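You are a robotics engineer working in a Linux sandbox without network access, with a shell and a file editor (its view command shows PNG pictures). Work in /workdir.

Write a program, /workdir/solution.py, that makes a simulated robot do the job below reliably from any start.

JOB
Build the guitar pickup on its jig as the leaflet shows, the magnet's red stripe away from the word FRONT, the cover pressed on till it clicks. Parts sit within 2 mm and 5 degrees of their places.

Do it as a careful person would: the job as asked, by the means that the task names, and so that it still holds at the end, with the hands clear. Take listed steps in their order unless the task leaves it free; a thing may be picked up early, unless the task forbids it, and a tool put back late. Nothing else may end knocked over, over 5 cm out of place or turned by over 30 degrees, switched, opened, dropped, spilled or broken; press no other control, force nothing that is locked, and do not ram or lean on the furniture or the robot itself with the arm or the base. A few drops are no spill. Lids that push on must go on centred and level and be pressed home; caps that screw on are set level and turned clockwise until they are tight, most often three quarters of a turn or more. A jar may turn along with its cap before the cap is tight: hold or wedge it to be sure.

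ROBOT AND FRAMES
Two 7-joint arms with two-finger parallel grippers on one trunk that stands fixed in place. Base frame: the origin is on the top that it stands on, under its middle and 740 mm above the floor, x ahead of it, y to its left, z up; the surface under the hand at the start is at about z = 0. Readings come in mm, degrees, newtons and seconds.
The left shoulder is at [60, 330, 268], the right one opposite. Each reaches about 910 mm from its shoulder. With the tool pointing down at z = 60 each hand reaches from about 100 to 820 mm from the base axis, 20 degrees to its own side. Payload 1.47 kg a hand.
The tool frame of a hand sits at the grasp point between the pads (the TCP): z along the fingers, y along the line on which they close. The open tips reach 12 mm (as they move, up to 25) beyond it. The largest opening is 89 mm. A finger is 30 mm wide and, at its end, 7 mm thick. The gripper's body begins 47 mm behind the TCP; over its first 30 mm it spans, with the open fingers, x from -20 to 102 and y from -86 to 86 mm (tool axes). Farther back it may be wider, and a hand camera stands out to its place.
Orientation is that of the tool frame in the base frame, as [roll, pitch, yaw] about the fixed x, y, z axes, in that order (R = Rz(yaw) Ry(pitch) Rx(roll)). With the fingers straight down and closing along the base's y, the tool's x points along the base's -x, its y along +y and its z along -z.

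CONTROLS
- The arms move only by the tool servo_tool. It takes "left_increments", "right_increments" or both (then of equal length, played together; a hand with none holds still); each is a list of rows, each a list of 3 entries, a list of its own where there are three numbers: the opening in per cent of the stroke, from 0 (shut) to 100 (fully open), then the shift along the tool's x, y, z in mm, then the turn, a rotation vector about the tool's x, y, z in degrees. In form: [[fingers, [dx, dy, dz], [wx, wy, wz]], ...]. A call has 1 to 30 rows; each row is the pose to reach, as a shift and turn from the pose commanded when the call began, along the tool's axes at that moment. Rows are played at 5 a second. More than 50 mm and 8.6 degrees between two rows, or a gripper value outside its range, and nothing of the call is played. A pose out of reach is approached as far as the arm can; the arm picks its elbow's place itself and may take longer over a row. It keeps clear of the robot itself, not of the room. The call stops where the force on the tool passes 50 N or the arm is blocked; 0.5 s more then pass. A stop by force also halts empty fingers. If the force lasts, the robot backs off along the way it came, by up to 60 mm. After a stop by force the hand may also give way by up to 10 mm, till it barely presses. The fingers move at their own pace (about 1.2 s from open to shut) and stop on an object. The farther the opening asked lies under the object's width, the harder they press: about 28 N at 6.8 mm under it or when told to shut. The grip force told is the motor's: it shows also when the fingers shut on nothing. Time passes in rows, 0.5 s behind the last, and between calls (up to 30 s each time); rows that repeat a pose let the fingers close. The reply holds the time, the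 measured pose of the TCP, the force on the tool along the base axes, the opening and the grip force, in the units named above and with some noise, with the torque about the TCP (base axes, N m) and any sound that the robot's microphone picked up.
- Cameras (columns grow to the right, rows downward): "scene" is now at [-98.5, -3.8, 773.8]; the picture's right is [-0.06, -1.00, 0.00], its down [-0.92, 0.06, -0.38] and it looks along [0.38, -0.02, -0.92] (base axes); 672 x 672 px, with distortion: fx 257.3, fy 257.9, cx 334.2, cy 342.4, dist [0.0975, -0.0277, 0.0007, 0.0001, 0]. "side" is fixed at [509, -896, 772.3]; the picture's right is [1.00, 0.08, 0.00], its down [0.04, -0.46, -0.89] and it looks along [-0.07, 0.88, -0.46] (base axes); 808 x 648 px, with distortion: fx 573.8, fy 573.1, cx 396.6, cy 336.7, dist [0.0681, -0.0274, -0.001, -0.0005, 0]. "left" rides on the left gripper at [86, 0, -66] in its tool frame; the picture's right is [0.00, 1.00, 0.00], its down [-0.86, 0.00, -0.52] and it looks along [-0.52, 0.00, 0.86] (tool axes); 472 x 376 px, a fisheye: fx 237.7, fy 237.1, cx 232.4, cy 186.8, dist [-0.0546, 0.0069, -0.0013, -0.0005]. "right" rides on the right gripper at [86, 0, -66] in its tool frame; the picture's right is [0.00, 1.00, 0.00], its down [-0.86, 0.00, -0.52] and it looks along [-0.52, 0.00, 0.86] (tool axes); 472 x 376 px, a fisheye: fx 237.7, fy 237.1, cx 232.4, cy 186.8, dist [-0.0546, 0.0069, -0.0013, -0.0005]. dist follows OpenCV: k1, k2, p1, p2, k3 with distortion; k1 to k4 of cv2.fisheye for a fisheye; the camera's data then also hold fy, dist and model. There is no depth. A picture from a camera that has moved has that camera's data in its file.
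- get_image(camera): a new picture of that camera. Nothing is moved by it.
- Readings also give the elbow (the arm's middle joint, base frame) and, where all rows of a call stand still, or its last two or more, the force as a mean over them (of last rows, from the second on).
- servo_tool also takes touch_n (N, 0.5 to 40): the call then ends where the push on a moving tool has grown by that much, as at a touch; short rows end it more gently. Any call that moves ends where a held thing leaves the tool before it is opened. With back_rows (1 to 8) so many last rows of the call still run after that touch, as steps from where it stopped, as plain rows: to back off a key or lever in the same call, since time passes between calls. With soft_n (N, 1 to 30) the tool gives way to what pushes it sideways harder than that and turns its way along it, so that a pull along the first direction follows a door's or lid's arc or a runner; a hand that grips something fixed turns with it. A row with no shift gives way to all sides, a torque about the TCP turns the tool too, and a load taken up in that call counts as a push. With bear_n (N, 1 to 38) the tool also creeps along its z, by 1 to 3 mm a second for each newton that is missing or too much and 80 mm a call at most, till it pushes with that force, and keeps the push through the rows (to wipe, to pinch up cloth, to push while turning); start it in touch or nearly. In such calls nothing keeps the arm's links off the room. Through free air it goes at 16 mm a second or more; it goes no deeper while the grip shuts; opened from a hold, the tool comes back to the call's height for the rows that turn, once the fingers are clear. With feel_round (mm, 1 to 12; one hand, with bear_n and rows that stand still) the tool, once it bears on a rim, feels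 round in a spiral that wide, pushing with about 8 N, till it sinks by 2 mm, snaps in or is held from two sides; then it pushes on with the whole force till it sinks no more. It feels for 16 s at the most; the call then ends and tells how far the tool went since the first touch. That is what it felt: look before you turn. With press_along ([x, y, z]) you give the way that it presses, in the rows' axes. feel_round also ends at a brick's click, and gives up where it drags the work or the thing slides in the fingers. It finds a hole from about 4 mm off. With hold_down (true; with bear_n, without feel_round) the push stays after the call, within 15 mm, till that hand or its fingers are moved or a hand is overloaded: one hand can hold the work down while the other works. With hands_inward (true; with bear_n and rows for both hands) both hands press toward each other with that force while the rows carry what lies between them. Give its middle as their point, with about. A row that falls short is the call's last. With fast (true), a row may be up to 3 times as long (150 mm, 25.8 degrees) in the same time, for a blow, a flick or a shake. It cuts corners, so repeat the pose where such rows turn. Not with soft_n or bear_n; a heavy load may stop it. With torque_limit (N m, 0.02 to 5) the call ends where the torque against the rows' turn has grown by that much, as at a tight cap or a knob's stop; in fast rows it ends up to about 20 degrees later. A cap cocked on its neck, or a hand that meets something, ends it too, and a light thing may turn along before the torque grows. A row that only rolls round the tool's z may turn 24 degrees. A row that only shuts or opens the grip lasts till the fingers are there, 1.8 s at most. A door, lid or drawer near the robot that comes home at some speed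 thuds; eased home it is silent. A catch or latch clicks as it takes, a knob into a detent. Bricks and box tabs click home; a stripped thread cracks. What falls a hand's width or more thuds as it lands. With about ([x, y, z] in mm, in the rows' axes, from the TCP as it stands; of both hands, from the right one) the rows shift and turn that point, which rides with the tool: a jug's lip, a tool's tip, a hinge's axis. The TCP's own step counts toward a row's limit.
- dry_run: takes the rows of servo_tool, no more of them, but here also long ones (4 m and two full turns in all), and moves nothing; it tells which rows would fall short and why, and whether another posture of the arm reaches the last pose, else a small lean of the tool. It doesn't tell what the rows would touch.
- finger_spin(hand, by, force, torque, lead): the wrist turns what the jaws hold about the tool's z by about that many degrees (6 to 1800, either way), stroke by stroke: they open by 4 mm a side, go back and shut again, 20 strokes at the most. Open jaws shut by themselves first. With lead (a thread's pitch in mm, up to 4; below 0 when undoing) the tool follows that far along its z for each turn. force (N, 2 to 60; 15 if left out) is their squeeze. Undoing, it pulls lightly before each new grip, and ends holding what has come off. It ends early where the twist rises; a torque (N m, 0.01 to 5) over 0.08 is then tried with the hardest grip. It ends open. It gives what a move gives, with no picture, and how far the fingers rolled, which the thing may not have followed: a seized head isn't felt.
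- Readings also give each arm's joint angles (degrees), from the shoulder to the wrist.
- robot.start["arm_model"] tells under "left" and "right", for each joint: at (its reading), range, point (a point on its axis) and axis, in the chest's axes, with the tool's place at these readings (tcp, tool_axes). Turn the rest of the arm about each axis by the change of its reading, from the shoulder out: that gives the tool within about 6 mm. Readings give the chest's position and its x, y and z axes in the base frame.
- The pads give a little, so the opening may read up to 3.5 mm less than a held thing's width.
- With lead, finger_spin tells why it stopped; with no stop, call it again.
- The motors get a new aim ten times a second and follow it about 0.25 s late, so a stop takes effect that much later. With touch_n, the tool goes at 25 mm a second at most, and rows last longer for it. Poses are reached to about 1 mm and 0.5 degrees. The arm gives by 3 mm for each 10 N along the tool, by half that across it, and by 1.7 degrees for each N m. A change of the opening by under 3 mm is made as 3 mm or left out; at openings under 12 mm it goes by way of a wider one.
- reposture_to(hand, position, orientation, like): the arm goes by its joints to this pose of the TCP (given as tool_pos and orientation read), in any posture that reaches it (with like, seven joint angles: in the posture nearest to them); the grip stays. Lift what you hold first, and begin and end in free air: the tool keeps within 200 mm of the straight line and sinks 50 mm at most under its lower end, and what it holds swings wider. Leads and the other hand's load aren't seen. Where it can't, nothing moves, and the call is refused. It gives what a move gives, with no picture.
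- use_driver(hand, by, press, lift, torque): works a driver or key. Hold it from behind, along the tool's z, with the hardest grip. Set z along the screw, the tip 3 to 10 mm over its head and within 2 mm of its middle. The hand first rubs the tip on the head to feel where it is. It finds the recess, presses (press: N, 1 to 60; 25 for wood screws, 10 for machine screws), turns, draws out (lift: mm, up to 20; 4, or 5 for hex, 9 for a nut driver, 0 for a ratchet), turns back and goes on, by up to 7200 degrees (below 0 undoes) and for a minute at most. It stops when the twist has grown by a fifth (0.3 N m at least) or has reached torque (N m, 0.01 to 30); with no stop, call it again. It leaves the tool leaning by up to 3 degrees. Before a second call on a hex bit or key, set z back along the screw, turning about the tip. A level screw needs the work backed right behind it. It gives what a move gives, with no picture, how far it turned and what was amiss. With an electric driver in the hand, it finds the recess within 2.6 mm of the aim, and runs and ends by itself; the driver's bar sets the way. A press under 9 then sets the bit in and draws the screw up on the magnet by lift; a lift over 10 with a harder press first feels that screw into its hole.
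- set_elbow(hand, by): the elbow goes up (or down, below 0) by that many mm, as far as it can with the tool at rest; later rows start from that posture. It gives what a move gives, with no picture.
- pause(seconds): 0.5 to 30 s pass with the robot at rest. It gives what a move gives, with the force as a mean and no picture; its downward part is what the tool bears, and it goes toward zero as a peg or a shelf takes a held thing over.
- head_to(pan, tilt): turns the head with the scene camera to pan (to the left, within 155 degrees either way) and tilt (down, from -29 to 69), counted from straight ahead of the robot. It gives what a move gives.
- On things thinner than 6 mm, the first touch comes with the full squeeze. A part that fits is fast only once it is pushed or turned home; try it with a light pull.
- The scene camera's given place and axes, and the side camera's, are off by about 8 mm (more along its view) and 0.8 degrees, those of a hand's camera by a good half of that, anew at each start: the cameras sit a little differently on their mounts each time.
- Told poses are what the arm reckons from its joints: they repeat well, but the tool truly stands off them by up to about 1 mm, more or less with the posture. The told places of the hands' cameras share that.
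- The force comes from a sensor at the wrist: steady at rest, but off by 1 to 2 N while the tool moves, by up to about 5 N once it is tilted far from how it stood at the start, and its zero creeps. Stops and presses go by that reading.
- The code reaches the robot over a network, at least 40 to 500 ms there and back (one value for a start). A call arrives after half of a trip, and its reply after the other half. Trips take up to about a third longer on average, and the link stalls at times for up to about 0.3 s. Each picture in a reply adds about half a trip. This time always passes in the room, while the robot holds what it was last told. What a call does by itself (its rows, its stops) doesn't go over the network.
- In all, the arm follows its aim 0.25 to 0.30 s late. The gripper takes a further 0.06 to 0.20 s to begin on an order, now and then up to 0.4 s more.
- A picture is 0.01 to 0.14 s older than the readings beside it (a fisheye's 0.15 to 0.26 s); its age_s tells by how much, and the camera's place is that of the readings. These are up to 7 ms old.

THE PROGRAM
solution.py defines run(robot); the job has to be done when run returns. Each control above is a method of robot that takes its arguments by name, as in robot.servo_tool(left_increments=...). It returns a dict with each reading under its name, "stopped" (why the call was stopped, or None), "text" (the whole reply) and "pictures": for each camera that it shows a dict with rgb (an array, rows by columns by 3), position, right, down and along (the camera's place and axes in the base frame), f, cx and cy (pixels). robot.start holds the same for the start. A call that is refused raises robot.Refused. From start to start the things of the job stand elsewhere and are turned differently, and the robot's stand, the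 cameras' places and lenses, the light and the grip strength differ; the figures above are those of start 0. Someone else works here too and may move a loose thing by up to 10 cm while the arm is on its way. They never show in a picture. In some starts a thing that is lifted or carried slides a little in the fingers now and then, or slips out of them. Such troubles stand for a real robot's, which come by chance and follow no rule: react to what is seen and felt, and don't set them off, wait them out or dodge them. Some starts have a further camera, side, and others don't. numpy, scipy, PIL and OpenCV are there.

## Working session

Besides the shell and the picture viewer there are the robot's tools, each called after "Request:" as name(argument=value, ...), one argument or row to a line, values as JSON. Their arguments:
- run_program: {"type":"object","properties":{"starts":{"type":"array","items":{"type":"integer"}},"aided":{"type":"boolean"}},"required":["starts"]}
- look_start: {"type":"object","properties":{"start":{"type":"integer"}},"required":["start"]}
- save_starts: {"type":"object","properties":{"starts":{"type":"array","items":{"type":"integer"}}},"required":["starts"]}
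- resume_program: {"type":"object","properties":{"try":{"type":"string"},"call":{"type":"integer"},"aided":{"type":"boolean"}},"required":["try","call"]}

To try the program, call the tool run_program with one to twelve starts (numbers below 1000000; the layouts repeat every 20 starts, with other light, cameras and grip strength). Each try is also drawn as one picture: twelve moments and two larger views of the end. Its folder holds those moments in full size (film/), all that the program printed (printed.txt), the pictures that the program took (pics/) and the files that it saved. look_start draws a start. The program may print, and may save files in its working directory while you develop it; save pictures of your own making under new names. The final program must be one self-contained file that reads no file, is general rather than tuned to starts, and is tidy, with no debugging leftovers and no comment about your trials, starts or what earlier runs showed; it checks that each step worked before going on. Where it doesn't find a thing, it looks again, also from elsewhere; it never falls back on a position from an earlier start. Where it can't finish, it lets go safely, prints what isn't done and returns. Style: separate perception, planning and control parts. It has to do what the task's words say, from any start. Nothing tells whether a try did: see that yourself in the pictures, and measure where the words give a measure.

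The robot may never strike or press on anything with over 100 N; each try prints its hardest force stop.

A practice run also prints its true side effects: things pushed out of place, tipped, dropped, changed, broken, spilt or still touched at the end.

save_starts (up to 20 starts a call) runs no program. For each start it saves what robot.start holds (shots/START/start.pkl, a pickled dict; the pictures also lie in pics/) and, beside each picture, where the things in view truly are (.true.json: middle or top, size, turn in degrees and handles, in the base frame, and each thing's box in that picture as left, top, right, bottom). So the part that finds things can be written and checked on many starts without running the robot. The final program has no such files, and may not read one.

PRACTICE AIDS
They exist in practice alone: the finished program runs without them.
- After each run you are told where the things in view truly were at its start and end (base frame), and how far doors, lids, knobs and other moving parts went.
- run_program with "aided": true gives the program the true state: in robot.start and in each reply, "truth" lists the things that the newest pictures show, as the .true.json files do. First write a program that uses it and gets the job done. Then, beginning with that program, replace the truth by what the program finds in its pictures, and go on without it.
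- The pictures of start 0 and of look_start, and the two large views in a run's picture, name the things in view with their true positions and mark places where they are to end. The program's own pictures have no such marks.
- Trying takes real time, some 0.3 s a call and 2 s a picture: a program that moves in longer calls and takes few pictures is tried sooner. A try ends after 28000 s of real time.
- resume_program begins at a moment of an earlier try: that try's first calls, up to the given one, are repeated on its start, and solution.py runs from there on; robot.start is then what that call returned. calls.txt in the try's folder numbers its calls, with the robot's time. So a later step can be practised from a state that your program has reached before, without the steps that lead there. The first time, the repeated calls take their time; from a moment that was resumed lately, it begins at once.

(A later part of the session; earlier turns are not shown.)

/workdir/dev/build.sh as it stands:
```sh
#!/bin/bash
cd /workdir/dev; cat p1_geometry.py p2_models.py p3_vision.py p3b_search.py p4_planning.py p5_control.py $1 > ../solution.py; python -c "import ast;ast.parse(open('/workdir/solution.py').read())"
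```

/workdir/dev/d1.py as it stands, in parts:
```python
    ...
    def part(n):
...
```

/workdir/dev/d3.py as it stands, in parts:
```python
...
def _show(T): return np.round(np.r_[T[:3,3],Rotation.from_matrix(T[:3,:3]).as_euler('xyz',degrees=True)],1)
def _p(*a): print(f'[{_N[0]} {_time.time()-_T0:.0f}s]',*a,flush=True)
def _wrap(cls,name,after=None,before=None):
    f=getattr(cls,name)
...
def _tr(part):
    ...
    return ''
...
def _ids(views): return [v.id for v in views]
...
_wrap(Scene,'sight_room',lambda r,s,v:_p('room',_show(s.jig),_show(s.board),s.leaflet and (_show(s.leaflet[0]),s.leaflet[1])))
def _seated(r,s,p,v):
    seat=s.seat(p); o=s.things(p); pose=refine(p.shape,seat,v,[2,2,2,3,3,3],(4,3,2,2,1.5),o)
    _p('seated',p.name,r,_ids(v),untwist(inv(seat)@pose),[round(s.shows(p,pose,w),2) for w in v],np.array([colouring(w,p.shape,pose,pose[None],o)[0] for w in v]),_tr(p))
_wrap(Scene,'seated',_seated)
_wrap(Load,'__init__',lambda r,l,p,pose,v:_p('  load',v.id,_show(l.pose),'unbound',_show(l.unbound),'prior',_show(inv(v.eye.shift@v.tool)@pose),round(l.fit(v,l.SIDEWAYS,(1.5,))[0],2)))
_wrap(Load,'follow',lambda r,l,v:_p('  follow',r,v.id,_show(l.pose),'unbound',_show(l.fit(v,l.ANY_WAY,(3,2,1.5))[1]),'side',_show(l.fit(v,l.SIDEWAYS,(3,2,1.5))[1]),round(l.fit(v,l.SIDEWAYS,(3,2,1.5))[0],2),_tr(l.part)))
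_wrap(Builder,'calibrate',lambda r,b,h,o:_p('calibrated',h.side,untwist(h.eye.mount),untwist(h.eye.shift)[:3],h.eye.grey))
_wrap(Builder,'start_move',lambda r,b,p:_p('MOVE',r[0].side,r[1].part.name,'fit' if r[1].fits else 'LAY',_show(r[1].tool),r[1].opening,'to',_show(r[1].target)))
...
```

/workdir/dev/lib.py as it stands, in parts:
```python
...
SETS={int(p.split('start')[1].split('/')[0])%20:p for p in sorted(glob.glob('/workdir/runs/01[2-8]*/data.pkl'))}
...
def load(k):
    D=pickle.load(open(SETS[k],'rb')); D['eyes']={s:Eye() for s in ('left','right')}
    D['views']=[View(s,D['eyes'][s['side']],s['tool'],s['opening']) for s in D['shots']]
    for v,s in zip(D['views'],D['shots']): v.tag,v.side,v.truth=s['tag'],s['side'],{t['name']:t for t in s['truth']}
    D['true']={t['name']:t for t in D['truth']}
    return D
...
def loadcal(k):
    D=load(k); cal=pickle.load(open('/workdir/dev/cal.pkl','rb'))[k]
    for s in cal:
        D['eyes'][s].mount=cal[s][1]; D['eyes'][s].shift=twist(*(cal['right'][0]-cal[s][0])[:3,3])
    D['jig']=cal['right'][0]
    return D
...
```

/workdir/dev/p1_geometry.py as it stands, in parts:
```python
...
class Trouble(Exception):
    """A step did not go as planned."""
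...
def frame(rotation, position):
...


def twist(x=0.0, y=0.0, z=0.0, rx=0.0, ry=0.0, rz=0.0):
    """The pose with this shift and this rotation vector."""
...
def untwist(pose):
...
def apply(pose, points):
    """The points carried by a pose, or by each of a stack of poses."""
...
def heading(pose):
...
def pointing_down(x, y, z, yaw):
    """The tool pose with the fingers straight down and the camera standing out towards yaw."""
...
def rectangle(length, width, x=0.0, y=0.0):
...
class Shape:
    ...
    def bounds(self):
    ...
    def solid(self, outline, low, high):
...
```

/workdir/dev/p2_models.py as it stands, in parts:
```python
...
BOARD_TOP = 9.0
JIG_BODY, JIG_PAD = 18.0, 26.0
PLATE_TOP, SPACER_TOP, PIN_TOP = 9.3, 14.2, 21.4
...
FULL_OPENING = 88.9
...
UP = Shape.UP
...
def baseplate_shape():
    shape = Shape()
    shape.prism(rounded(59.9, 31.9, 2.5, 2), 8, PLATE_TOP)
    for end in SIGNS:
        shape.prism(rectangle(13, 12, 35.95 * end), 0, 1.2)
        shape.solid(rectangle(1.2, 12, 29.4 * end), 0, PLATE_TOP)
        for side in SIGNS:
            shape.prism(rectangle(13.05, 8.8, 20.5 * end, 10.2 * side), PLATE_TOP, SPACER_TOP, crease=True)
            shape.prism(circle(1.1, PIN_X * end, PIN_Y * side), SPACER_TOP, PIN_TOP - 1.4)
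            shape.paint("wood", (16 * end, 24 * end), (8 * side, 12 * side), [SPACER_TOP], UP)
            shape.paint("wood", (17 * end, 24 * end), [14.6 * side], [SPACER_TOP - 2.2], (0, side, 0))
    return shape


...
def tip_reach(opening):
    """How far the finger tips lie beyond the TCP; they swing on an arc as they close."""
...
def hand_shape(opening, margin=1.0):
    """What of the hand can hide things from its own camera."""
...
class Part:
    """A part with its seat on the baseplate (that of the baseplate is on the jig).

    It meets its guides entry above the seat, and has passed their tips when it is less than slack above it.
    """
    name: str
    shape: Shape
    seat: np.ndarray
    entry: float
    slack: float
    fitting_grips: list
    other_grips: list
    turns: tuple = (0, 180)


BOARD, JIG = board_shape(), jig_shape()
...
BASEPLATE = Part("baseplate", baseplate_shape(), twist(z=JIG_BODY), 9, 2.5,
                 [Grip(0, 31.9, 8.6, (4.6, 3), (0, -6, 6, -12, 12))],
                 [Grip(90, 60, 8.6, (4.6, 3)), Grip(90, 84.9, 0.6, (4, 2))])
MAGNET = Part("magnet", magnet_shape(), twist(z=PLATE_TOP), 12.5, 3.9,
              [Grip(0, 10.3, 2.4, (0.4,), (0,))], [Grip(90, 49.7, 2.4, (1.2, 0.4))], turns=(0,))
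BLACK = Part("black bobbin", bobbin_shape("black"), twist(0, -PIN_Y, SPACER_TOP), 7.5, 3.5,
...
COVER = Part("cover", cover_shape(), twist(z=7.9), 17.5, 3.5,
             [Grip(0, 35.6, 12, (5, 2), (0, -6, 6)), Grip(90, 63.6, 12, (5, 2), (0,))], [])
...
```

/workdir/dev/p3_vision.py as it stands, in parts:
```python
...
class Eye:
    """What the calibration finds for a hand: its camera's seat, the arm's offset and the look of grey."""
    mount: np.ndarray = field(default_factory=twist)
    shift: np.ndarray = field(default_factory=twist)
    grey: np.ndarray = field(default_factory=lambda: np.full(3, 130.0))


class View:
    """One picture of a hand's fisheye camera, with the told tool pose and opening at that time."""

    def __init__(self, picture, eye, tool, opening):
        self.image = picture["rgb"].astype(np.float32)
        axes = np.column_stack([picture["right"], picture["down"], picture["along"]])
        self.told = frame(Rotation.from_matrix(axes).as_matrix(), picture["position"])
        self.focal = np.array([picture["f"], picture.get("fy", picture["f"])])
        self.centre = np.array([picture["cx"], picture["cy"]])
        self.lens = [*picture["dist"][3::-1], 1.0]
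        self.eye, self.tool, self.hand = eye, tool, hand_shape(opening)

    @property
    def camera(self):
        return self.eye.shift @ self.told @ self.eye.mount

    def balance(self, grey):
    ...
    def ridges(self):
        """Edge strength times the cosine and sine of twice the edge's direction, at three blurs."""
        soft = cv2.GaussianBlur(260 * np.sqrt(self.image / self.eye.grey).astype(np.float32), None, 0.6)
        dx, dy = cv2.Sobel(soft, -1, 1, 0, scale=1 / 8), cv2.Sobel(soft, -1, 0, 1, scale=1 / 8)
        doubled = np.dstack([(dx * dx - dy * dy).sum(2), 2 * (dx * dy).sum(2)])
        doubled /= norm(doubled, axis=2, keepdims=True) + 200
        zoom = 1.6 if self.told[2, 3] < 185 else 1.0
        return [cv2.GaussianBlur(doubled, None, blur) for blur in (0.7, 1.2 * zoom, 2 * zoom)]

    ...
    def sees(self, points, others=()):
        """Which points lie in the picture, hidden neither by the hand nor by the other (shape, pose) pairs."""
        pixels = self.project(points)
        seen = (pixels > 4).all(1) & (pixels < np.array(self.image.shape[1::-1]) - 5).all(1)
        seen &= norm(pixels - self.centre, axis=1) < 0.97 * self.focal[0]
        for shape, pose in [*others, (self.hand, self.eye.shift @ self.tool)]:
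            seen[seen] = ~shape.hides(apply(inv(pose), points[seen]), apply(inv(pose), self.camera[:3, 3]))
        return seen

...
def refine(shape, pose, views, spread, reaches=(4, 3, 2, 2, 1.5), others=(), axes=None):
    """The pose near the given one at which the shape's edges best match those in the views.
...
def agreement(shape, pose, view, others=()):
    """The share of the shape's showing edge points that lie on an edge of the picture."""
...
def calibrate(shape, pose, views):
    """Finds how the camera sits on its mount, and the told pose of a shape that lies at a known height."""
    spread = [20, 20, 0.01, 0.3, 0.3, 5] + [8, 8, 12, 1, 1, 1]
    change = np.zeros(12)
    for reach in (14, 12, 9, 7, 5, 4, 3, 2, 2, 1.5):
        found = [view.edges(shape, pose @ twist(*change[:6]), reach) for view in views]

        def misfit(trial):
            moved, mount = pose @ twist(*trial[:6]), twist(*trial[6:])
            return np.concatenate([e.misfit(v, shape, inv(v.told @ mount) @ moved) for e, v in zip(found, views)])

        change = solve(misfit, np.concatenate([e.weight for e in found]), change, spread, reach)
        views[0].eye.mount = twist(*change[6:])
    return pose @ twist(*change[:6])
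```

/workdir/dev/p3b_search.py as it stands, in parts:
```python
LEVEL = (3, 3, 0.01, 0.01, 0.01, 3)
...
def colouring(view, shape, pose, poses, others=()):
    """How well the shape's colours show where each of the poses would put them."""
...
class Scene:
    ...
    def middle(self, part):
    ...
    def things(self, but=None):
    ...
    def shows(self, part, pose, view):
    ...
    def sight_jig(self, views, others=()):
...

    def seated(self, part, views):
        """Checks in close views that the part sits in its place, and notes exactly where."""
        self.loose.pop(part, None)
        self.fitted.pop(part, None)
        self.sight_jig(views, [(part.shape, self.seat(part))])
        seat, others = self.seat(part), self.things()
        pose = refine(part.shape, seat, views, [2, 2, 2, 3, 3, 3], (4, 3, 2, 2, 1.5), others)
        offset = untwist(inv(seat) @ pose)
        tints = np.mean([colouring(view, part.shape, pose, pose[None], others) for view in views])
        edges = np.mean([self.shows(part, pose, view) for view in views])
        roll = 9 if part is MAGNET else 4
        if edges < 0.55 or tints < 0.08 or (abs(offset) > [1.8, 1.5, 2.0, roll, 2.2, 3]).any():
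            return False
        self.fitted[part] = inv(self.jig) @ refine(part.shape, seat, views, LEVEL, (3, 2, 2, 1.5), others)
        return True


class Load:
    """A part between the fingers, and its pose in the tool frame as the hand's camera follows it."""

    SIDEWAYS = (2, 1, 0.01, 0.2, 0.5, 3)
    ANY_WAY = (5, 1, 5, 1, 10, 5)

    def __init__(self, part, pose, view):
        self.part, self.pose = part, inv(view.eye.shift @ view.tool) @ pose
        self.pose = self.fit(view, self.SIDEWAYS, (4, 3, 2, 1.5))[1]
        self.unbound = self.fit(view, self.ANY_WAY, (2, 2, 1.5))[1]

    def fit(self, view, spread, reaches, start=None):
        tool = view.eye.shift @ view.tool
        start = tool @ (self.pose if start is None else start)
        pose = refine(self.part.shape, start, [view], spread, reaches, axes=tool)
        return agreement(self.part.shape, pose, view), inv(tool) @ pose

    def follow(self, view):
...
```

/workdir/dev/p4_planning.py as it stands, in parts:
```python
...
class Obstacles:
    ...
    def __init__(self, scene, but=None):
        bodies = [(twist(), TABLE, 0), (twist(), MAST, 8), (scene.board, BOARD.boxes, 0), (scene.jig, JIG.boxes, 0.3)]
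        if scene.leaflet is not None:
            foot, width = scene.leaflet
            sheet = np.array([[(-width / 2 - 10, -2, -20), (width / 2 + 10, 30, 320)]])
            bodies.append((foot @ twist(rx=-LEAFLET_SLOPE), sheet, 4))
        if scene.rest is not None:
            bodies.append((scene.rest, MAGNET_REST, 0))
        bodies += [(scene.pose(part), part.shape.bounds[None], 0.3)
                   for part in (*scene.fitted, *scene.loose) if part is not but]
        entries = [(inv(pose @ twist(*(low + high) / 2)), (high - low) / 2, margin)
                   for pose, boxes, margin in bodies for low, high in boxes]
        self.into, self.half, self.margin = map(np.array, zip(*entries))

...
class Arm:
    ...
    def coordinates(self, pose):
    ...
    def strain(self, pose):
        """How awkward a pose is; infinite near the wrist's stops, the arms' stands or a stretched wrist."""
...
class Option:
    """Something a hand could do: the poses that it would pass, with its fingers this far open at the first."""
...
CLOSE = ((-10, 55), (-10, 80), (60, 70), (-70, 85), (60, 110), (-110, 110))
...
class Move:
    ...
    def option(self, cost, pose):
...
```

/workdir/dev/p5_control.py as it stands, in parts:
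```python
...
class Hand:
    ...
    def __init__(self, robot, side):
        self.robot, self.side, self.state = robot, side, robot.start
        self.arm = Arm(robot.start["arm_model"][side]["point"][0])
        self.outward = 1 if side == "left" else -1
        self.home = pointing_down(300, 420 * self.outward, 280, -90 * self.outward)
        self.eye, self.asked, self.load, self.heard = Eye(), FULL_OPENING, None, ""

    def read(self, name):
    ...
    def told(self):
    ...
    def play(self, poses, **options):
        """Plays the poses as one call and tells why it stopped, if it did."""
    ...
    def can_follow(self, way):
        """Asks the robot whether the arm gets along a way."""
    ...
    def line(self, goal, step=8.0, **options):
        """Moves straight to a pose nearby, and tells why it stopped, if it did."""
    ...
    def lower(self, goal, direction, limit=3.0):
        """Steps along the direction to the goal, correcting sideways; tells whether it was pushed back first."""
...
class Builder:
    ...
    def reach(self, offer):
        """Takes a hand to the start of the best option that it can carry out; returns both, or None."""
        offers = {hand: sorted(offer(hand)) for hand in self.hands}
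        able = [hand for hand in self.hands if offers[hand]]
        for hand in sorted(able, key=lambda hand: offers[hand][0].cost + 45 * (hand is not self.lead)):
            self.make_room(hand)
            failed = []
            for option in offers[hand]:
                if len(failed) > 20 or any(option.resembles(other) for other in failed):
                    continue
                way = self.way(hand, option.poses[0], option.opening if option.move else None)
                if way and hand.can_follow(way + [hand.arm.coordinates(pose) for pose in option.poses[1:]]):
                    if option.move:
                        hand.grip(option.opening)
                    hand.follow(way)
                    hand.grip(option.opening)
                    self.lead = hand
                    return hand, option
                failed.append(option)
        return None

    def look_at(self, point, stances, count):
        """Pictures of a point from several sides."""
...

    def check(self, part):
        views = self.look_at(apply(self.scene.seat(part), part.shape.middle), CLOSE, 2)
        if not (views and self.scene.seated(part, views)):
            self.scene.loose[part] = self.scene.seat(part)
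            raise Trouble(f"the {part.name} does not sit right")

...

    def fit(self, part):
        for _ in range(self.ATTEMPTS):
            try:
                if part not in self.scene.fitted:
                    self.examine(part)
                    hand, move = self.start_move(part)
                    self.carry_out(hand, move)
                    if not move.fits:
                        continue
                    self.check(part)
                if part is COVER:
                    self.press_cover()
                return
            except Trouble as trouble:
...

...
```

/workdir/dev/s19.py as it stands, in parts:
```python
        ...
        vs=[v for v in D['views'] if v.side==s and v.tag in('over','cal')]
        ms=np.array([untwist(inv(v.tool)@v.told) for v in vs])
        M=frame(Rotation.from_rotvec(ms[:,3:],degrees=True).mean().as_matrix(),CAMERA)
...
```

View /workdir/v/a.png

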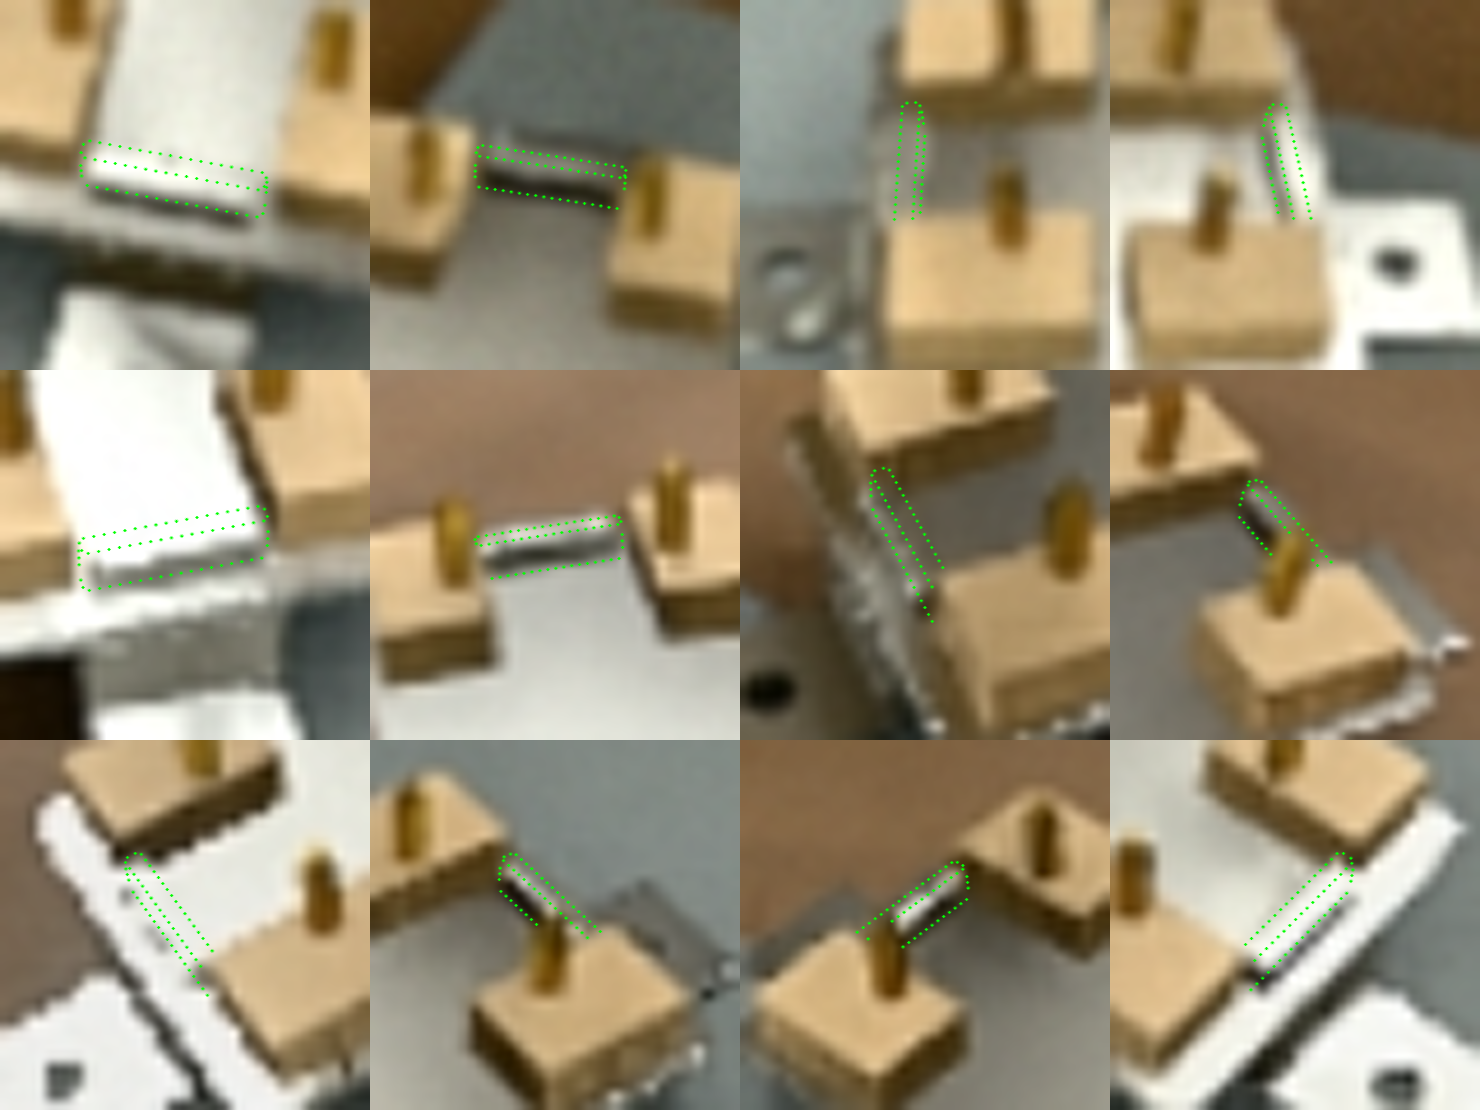

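```bash
cd /workdir/dev; export OMP_NUM_THREADS=1 OPENBLAS_NUM_THREADS=1; python - <<'EOF'
s=open('p3_vision.py').read()
s=s.replace('''    """What the calibration finds for a hand: its camera's seat, the arm's offset and the look of grey."""
    mount: np.ndarray = field(default_factory=twist)
''','''    """What the calibration finds for a hand: its camera's pose on the tool, the arm's offset and the look of grey."""
    mount: np.ndarray
''')
s=s.replace('''        axes = np.column_stack([picture["right"], picture["down"], picture["along"]])
        self.told = frame(Rotation.from_matrix(axes).as_matrix(), picture["position"])
''','')
s=s.replace('''    """One picture of a hand's fisheye camera, with the told tool pose and opening at that time."""

    def __init__(self, picture, eye, tool, opening):''','''    """One picture of a hand's fisheye camera, with the told pose of the tool and its opening at that time."""

    def __init__(self, picture, eye, told, opening):''')
s=s.replace('''        self.eye, self.tool, self.hand = eye, tool, hand_shape(opening)

    @property
    def camera(self):
        return self.eye.shift @ self.told @ self.eye.mount
''','''        self.eye, self.told, self.hand = eye, told, hand_shape(opening)

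    @property
    def tool(self):
        return self.eye.shift @ self.told

    @property
    def camera(self):
        return self.tool @ self.eye.mount
''')
s=s.replace("self.told[2, 3] < 185","self.camera[2, 3] < 185").replace("(self.hand, self.eye.shift @ self.tool)","(self.hand, self.tool)")
s=s.replace('''    change = np.zeros(12)
''','''    eye, change = views[0].eye, np.zeros(12)
    nominal = eye.mount
''').replace("pose @ twist(*trial[:6]), twist(*trial[6:])","pose @ twist(*trial[:6]), nominal @ twist(*trial[6:])").replace("views[0].eye.mount = twist(*change[6:])","eye.mount = nominal @ twist(*change[6:])")
s=s.replace('''class View:
''','''def camera_pose(picture):
    axes = np.column_stack([picture["right"], picture["down"], picture["along"]])
    return frame(Rotation.from_matrix(axes).as_matrix(), picture["position"])


class View:
''')
open('p3_vision.py','w').write(s)

s=open('p3b_search.py').read()
s=s.replace("inv(view.eye.shift @ view.tool) @ pose","inv(view.tool) @ pose")
s=s.replace('''        tool = view.eye.shift @ view.tool
        start = tool @ (self.pose if start is None else start)
        pose = refine(self.part.shape, start, [view], spread, reaches, axes=tool)
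        return agreement(self.part.shape, pose, view), inv(tool) @ pose
''','''        start = view.tool @ (self.pose if start is None else start)
        pose = refine(self.part.shape, start, [view], spread, reaches, axes=view.tool)
        return agreement(self.part.shape, pose, view), inv(view.tool) @ pose
''')
a=s.index('    def seated('); b=s.index('class Load')
s=s[:a]+'''    def offset(self, part, views):
        """How a part lies off its seat (shift and turn) in close views, or None if it does not show there."""
        self.loose.pop(part, None)
        self.fitted.pop(part, None)
        self.sight_jig(views, [(part.shape, self.seat(part))])
        seat, others = self.seat(part), self.things()
        pose = refine(part.shape, seat, views, [2, 2, 2, 3, 3, 3], (4, 3, 2, 2, 1.5), others)
        tints = np.mean([colouring(view, part.shape, pose, pose[None], others) for view in views])
        edges = np.mean([self.shows(part, pose, view) for view in views])
        return untwist(inv(seat) @ pose) if edges > 0.55 and tints > 0.08 else None

    def note_fitted(self, part, views):
        pose = refine(part.shape, self.seat(part), views, LEVEL, (3, 2, 2, 1.5), self.things())
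        self.fitted[part] = inv(self.jig) @ pose


'''+s[b:]
open('p3b_search.py','w').write(s)

s=open('p2_models.py').read()
s=s.replace('''        shape.solid(rectangle(1.2, 12, 29.4 * end), 0, PLATE_TOP)
''','''        shape.solid(rectangle(1.2, 12, 29.4 * end), 0, PLATE_TOP)
        shape.solid(rectangle(1.6, 10, 26.6 * end), PLATE_TOP, PLATE_TOP + 3)
''')
s=s.replace('''    turns: tuple = (0, 180)
''','''    turns: tuple = (0, 180)
    tolerance: tuple = (1.8, 1.5, 2.0, 4, 2.2, 3)
''')
s=s.replace("(1.2, 0.4))], turns=(0,))","(1.2, 0.4))], (0,), (1.8, 1.5, 1.3, 9, 1.7, 3))")
s=s.replace('''it is less than slack above it.
''','''it is less than slack above it.
    It sits right if it is seen within the tolerance (shift and turn) of its seat.
''')
open('p2_models.py','w').write(s)

s=open('p4_planning.py').read()
s=s.replace('''        bodies += [(scene.pose(part), part.shape.bounds[None], 0.3)
''','''        bodies += [(scene.pose(part), part.shape.boxes if part is BASEPLATE and on_jig else part.shape.bounds[None], 0.3)
''').replace('''        if scene.leaflet is not None:
''','''        on_jig = but is not None and but in scene.loose and norm((scene.middle(but) - scene.jig[:3, 3])[:2]) < 60
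        if scene.leaflet is not None:
''')
open('p4_planning.py','w').write(s)

s=open('p5_control.py').read()
s=s.replace('''        self.eye, self.asked, self.load, self.heard = Eye(), FULL_OPENING, None, ""
''','''        self.eye = Eye(inv(self.told) @ camera_pose(robot.start["pictures"][side]))
        self.asked, self.load, self.heard = FULL_OPENING, None, ""
''')
a=s.index('    def check(self, part):'); b=s.index('    def fit(self, part):')
s=s[:a]+'''    def touch_down(self, spot, opening):
        """Sets the finger tips down on a spot, with the pads along its x axis; returns the hand."""
        poses = [spot @ pointing_down(0, 0, tip_reach(opening), yaw) for yaw in (0, 180)]
        found = self.reach(lambda hand: [Option(hand.arm.strain(pose), [twist(z=15) @ pose, pose], opening)
                                         for pose in poses if hand.arm.strain(pose) < math.inf])
        if not found:
            raise Trouble("the jig lies out of the hands' reach")
        hand, on = found[0], found[1].poses[-1]
        hand.line(twist(z=7) @ on)
        hand.lower(twist(z=-3) @ on, -UP, 2.0)
        return hand

    def stroke_magnet(self, end):
        """Slides the magnet off the stop that its end lies on, with the finger tips on its top."""
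        top = self.scene.seat(MAGNET) @ twist(end, 0, 7)
        hand = self.touch_down(top, 0)
        start = hand.pose
        hand.play([twist(*(-end * way * top[:3, 0])) @ start for way in (0, 0, 0, 1.2, 2.4, 3.6, 3.6)], bear_n=5)
        hand.line(twist(z=25) @ hand.pose, 5)

    def check(self, part):
        """Looks whether the part sits in its place; if it does not, it counts as loose there."""
        for _ in range(3):
            views = self.look_at(apply(self.scene.seat(part), part.shape.middle), CLOSE, 2)
            offset = self.scene.offset(part, views) if views else None
            if offset is not None and (abs(offset) < part.tolerance).all():
                return self.scene.note_fitted(part, views)
            self.scene.loose[part] = self.scene.seat(part) @ twist(*([] if offset is None else offset))
            if part is not MAGNET or offset is None or abs(offset[1]) > 1.5 or abs(offset[4]) < 1.5:
                break
            self.stroke_magnet(-np.sign(offset[4]))
        raise Trouble(f"the {part.name} does not sit right")

    def press_cover(self):
        """Presses on the cover's long rims with the finger tips till it clicks."""
        hand = self.touch_down(self.scene.pose(COVER) @ twist(z=COVER.shape.bounds[1, 2] + 1), 24)
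        hand.heard = ""
        for force in (15, 22, 28, 33, 38):
            hand.play([hand.pose] * 5, bear_n=force)
            self.clicked = self.clicked or "snap" in hand.heard
            if self.clicked:
                break
        hand.line(twist(z=30) @ hand.pose, 4)
        self.check(COVER)
        if not self.clicked:
            raise Trouble("the cover has not clicked")

'''+s[b:]
s=s.replace('''                way = self.way(hand, option.poses[0], option.opening if option.move else None)
                if way and hand.can_follow(way + [hand.arm.coordinates(pose) for pose in option.poses[1:]]):
                    if option.move:
''','''                narrow = option.opening < FULL_OPENING
                way = self.way(hand, option.poses[0], option.opening if narrow else None)
                if way and hand.can_follow(way + [hand.arm.coordinates(pose) for pose in option.poses[1:]]):
                    if narrow:
''')
open('p5_control.py','w').write(s)

s=open('d3.py').read()
a=s.index('def _seated'); b=s.index("_wrap(Load,'__init__'")
s=s[:a]+'''def _seated(r,s,p,v):
    seat=s.seat(p); o=s.things(p); pose=refine(p.shape,seat,v,[2,2,2,3,3,3],(4,3,2,2,1.5),o)
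    _p('offset',p.name,r is not None,_ids(v),untwist(inv(seat)@pose),[round(s.shows(p,pose,w),2) for w in v],np.array([colouring(w,p.shape,pose,pose[None],o)[0] for w in v]),_tr(p))
_wrap(Scene,'offset',_seated)
'''+s[b:]
s=s.replace("inv(v.eye.shift@v.tool)","inv(v.tool)").replace("untwist(h.eye.mount)","_show(h.eye.mount)")
s=s.replace("def _p(*a): print(f'[{_N[0]} {_time.time()-_T0:.0f}s]',*a,flush=True)","_F=open('log.txt','w')\ndef _p(*a): print(f'[{_N[0]} {_time.time()-_T0:.0f}s]',*a,flush=True,file=_F)\n_print=print\ndef print(*a,**k):\n    _print(*a,**k)\n    if 'file' not in k: _print('>>>',*a,file=_F,flush=True)")
open('d3.py','w').write(s)

s=open('lib.py').read()
s=s.replace("D['eyes']={s:Eye() for s in ('left','right')}","D['eyes']={s:Eye(next(inv(q['tool'])@camera_pose(q) for q in D['shots'] if q['side']==s)) for s in ('left','right')}")
s=s.replace("D['eyes'][s].shift=twist(*(cal['right'][0]-cal[s][0])[:3,3])","D['eyes'][s].shift=twist(*(J-cal[s][0])[:3,3])").replace("    for s in cal:\n","    J=cal['right'][0]; J=twist(*J[:2,3],BOARD_TOP,rz=heading(J))\n    for s in cal:\n").replace("D['jig']=cal['right'][0]","D['jig']=J")
open('lib.py','w').write(s)
EOF
python - <<'EOF'
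exec(open('/workdir/dev/lib.py').read())
cal={}
for k in SETS:
    D=load(k); t=D['true']['pickup jig']['centre']; cal[k]={}
    for s in ('right','left'):
        vs=[v for v in D['views'] if v.side==s and v.tag in('over','cal')]
        J=calibrate(JIG,twist(t[0],t[1],D['pad'][s]-JIG_PAD,rz=-90),vs); cal[k][s]=(J,vs[0].eye.mount)
pickle.dump(cal,open('/workdir/dev/cal.pkl','wb'))
EOF
./build.sh d3.py
```

```text
(no output)
```

Request:
run_program(
  starts=[39,24],
  aided=true,
)

```text
start 39: the program ran to its end; ended at 473 s after 276 calls; force stops 0; side effects: none; picture: runs/023_start39/film.png
truly, at the start (base frame, mm): pickup baseplate middle [157.0, 96.0, 11.0], turned -85.0 degrees; bar magnet middle [340.0, 130.0, 20.0], turned 90.0 degrees; black coil bobbin middle [446.0, 56.0, 6.0], turned 145.0 degrees; cream coil bobbin middle [201.0, -10.0, 15.0], turned -123.0 degrees; pickup cover middle [293.0, -150.0, 19.0], turned -90.0 degrees; guitar pickup leaflet middle [600.0, 64.0, 133.0], turned -90.0 degrees; pickup jig middle [295.0, -10.0, 22.0], turned -90.0 degrees; pickup work board middle [295.0, -10.0, 9.0], turned -90.0 degrees; blue pedal lead middle [314.0, 453.0, 4.0]; blue patch plug middle [205.0, 432.0, 7.0], turned -90.0 degrees; yellow pedal lead middle [314.0, -473.0, 4.0]; blue patch plug middle [205.0, 474.0, 7.0], turned -90.0 degrees; yellow patch plug middle [205.0, -452.0, 7.0], turned -90.0 degrees; red pedal lead middle [314.0, 537.0, 4.0]; drum pad set volume knob middle [811.0, -270.0, 84.0], turned to 0.0 degrees (shut 0.0, open 270.0)
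truly, at the end (base frame, mm): pickup baseplate middle [295.0, -10.0, 38.0], turned -90.0 degrees; bar magnet middle [295.0, -10.0, 39.0], turned -90.0 degrees; black coil bobbin middle [287.0, -10.0, 47.0], turned 90.0 degrees; cream coil bobbin middle [303.0, -10.0, 47.0], turned 90.0 degrees; pickup cover middle [295.0, -10.0, 45.0], turned -91.0 degrees; blue pedal lead middle [314.0, 453.0, 4.0]; yellow pedal lead middle [314.0, -473.0, 4.0]; blue patch plug middle [205.0, 432.0, 7.0], turned -90.0 degrees; yellow patch plug middle [205.0, -452.0, 7.0], turned -90.0 degrees; blue patch plug middle [205.0, 474.0, 7.0], turned -90.0 degrees; yellow patch plug middle [205.0, -494.0, 7.0], turned -90.0 degrees; red pedal lead middle [314.0, 537.0, 4.0]; red patch plug middle [205.0, 516.0, 7.0], turned -90.0 degrees; green pedal lead middle [314.0, -557.0, 4.0]; green patch plug middle [205.0, -536.0, 7.0], turned -90.0 degrees; green patch plug middle [205.0, -578.0, 7.0], turned -90.0 degrees
truly, parts that move: drum pad set volume knob turns from 0 (shut) to 270 (open) degrees: 0 at the start, 0 to 0 on the way, 0 at the end
The pickup is built, and its cover has clicked.

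start 24: the program ran to its end; ended at 458 s after 331 calls; force stops 0; side effects: none; picture: runs/023_start24/film.png
truly, at the start (base frame, mm): pickup baseplate middle [206.0, 66.0, 20.0], turned -121.0 degrees; bar magnet middle [340.0, 130.0, 20.0], turned 90.0 degrees; black coil bobbin middle [456.0, -22.0, 6.0], turned 4.0 degrees; cream coil bobbin middle [208.0, -78.0, 15.0], turned -134.0 degrees; pickup cover middle [293.0, -150.0, 19.0], turned -90.0 degrees; guitar pickup leaflet middle [610.0, -11.0, 133.0], turned -92.0 degrees; pickup jig middle [295.0, -10.0, 22.0], turned -90.0 degrees; pickup work board middle [295.0, -10.0, 9.0], turned -90.0 degrees; yellow pedal lead middle [314.0, -473.0, 4.0]; blue pedal lead middle [314.0, 453.0, 4.0]
truly, at the end (base frame, mm): pickup baseplate middle [295.0, -10.0, 38.0], turned -90.0 degrees; bar magnet middle [295.0, -10.0, 39.0], turned -90.0 degrees; black coil bobbin middle [287.0, -10.0, 47.0], turned 90.0 degrees; cream coil bobbin middle [303.0, -10.0, 47.0], turned -90.0 degrees; pickup cover middle [295.0, -10.0, 45.0], turned -90.0 degrees; blue pedal lead middle [314.0, 453.0, 4.0]; yellow pedal lead middle [314.0, -473.0, 4.0]; blue patch plug middle [205.0, 432.0, 7.0], turned -90.0 degrees; yellow patch plug middle [205.0, -452.0, 7.0], turned -90.0 degrees; blue patch plug middle [205.0, 474.0, 7.0], turned -90.0 degrees; yellow patch plug middle [205.0, -494.0, 7.0], turned -90.0 degrees; red pedal lead middle [314.0, 537.0, 4.0]; red patch plug middle [205.0, 516.0, 7.0], turned -90.0 degrees; green patch plug middle [205.0, -536.0, 7.0], turned -90.0 degrees; green pedal lead middle [314.0, -557.0, 4.0]; red patch plug middle [205.0, 558.0, 7.0], turned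 -90.0 degrees
truly, parts that move: drum pad set volume knob turns from 0 (shut) to 270 (open) degrees: 0 at the start, 0 to 0 on the way, 0 at the end
Trying again: the cream bobbin does not sit right.
The pickup is built, and its cover has clicked.
```

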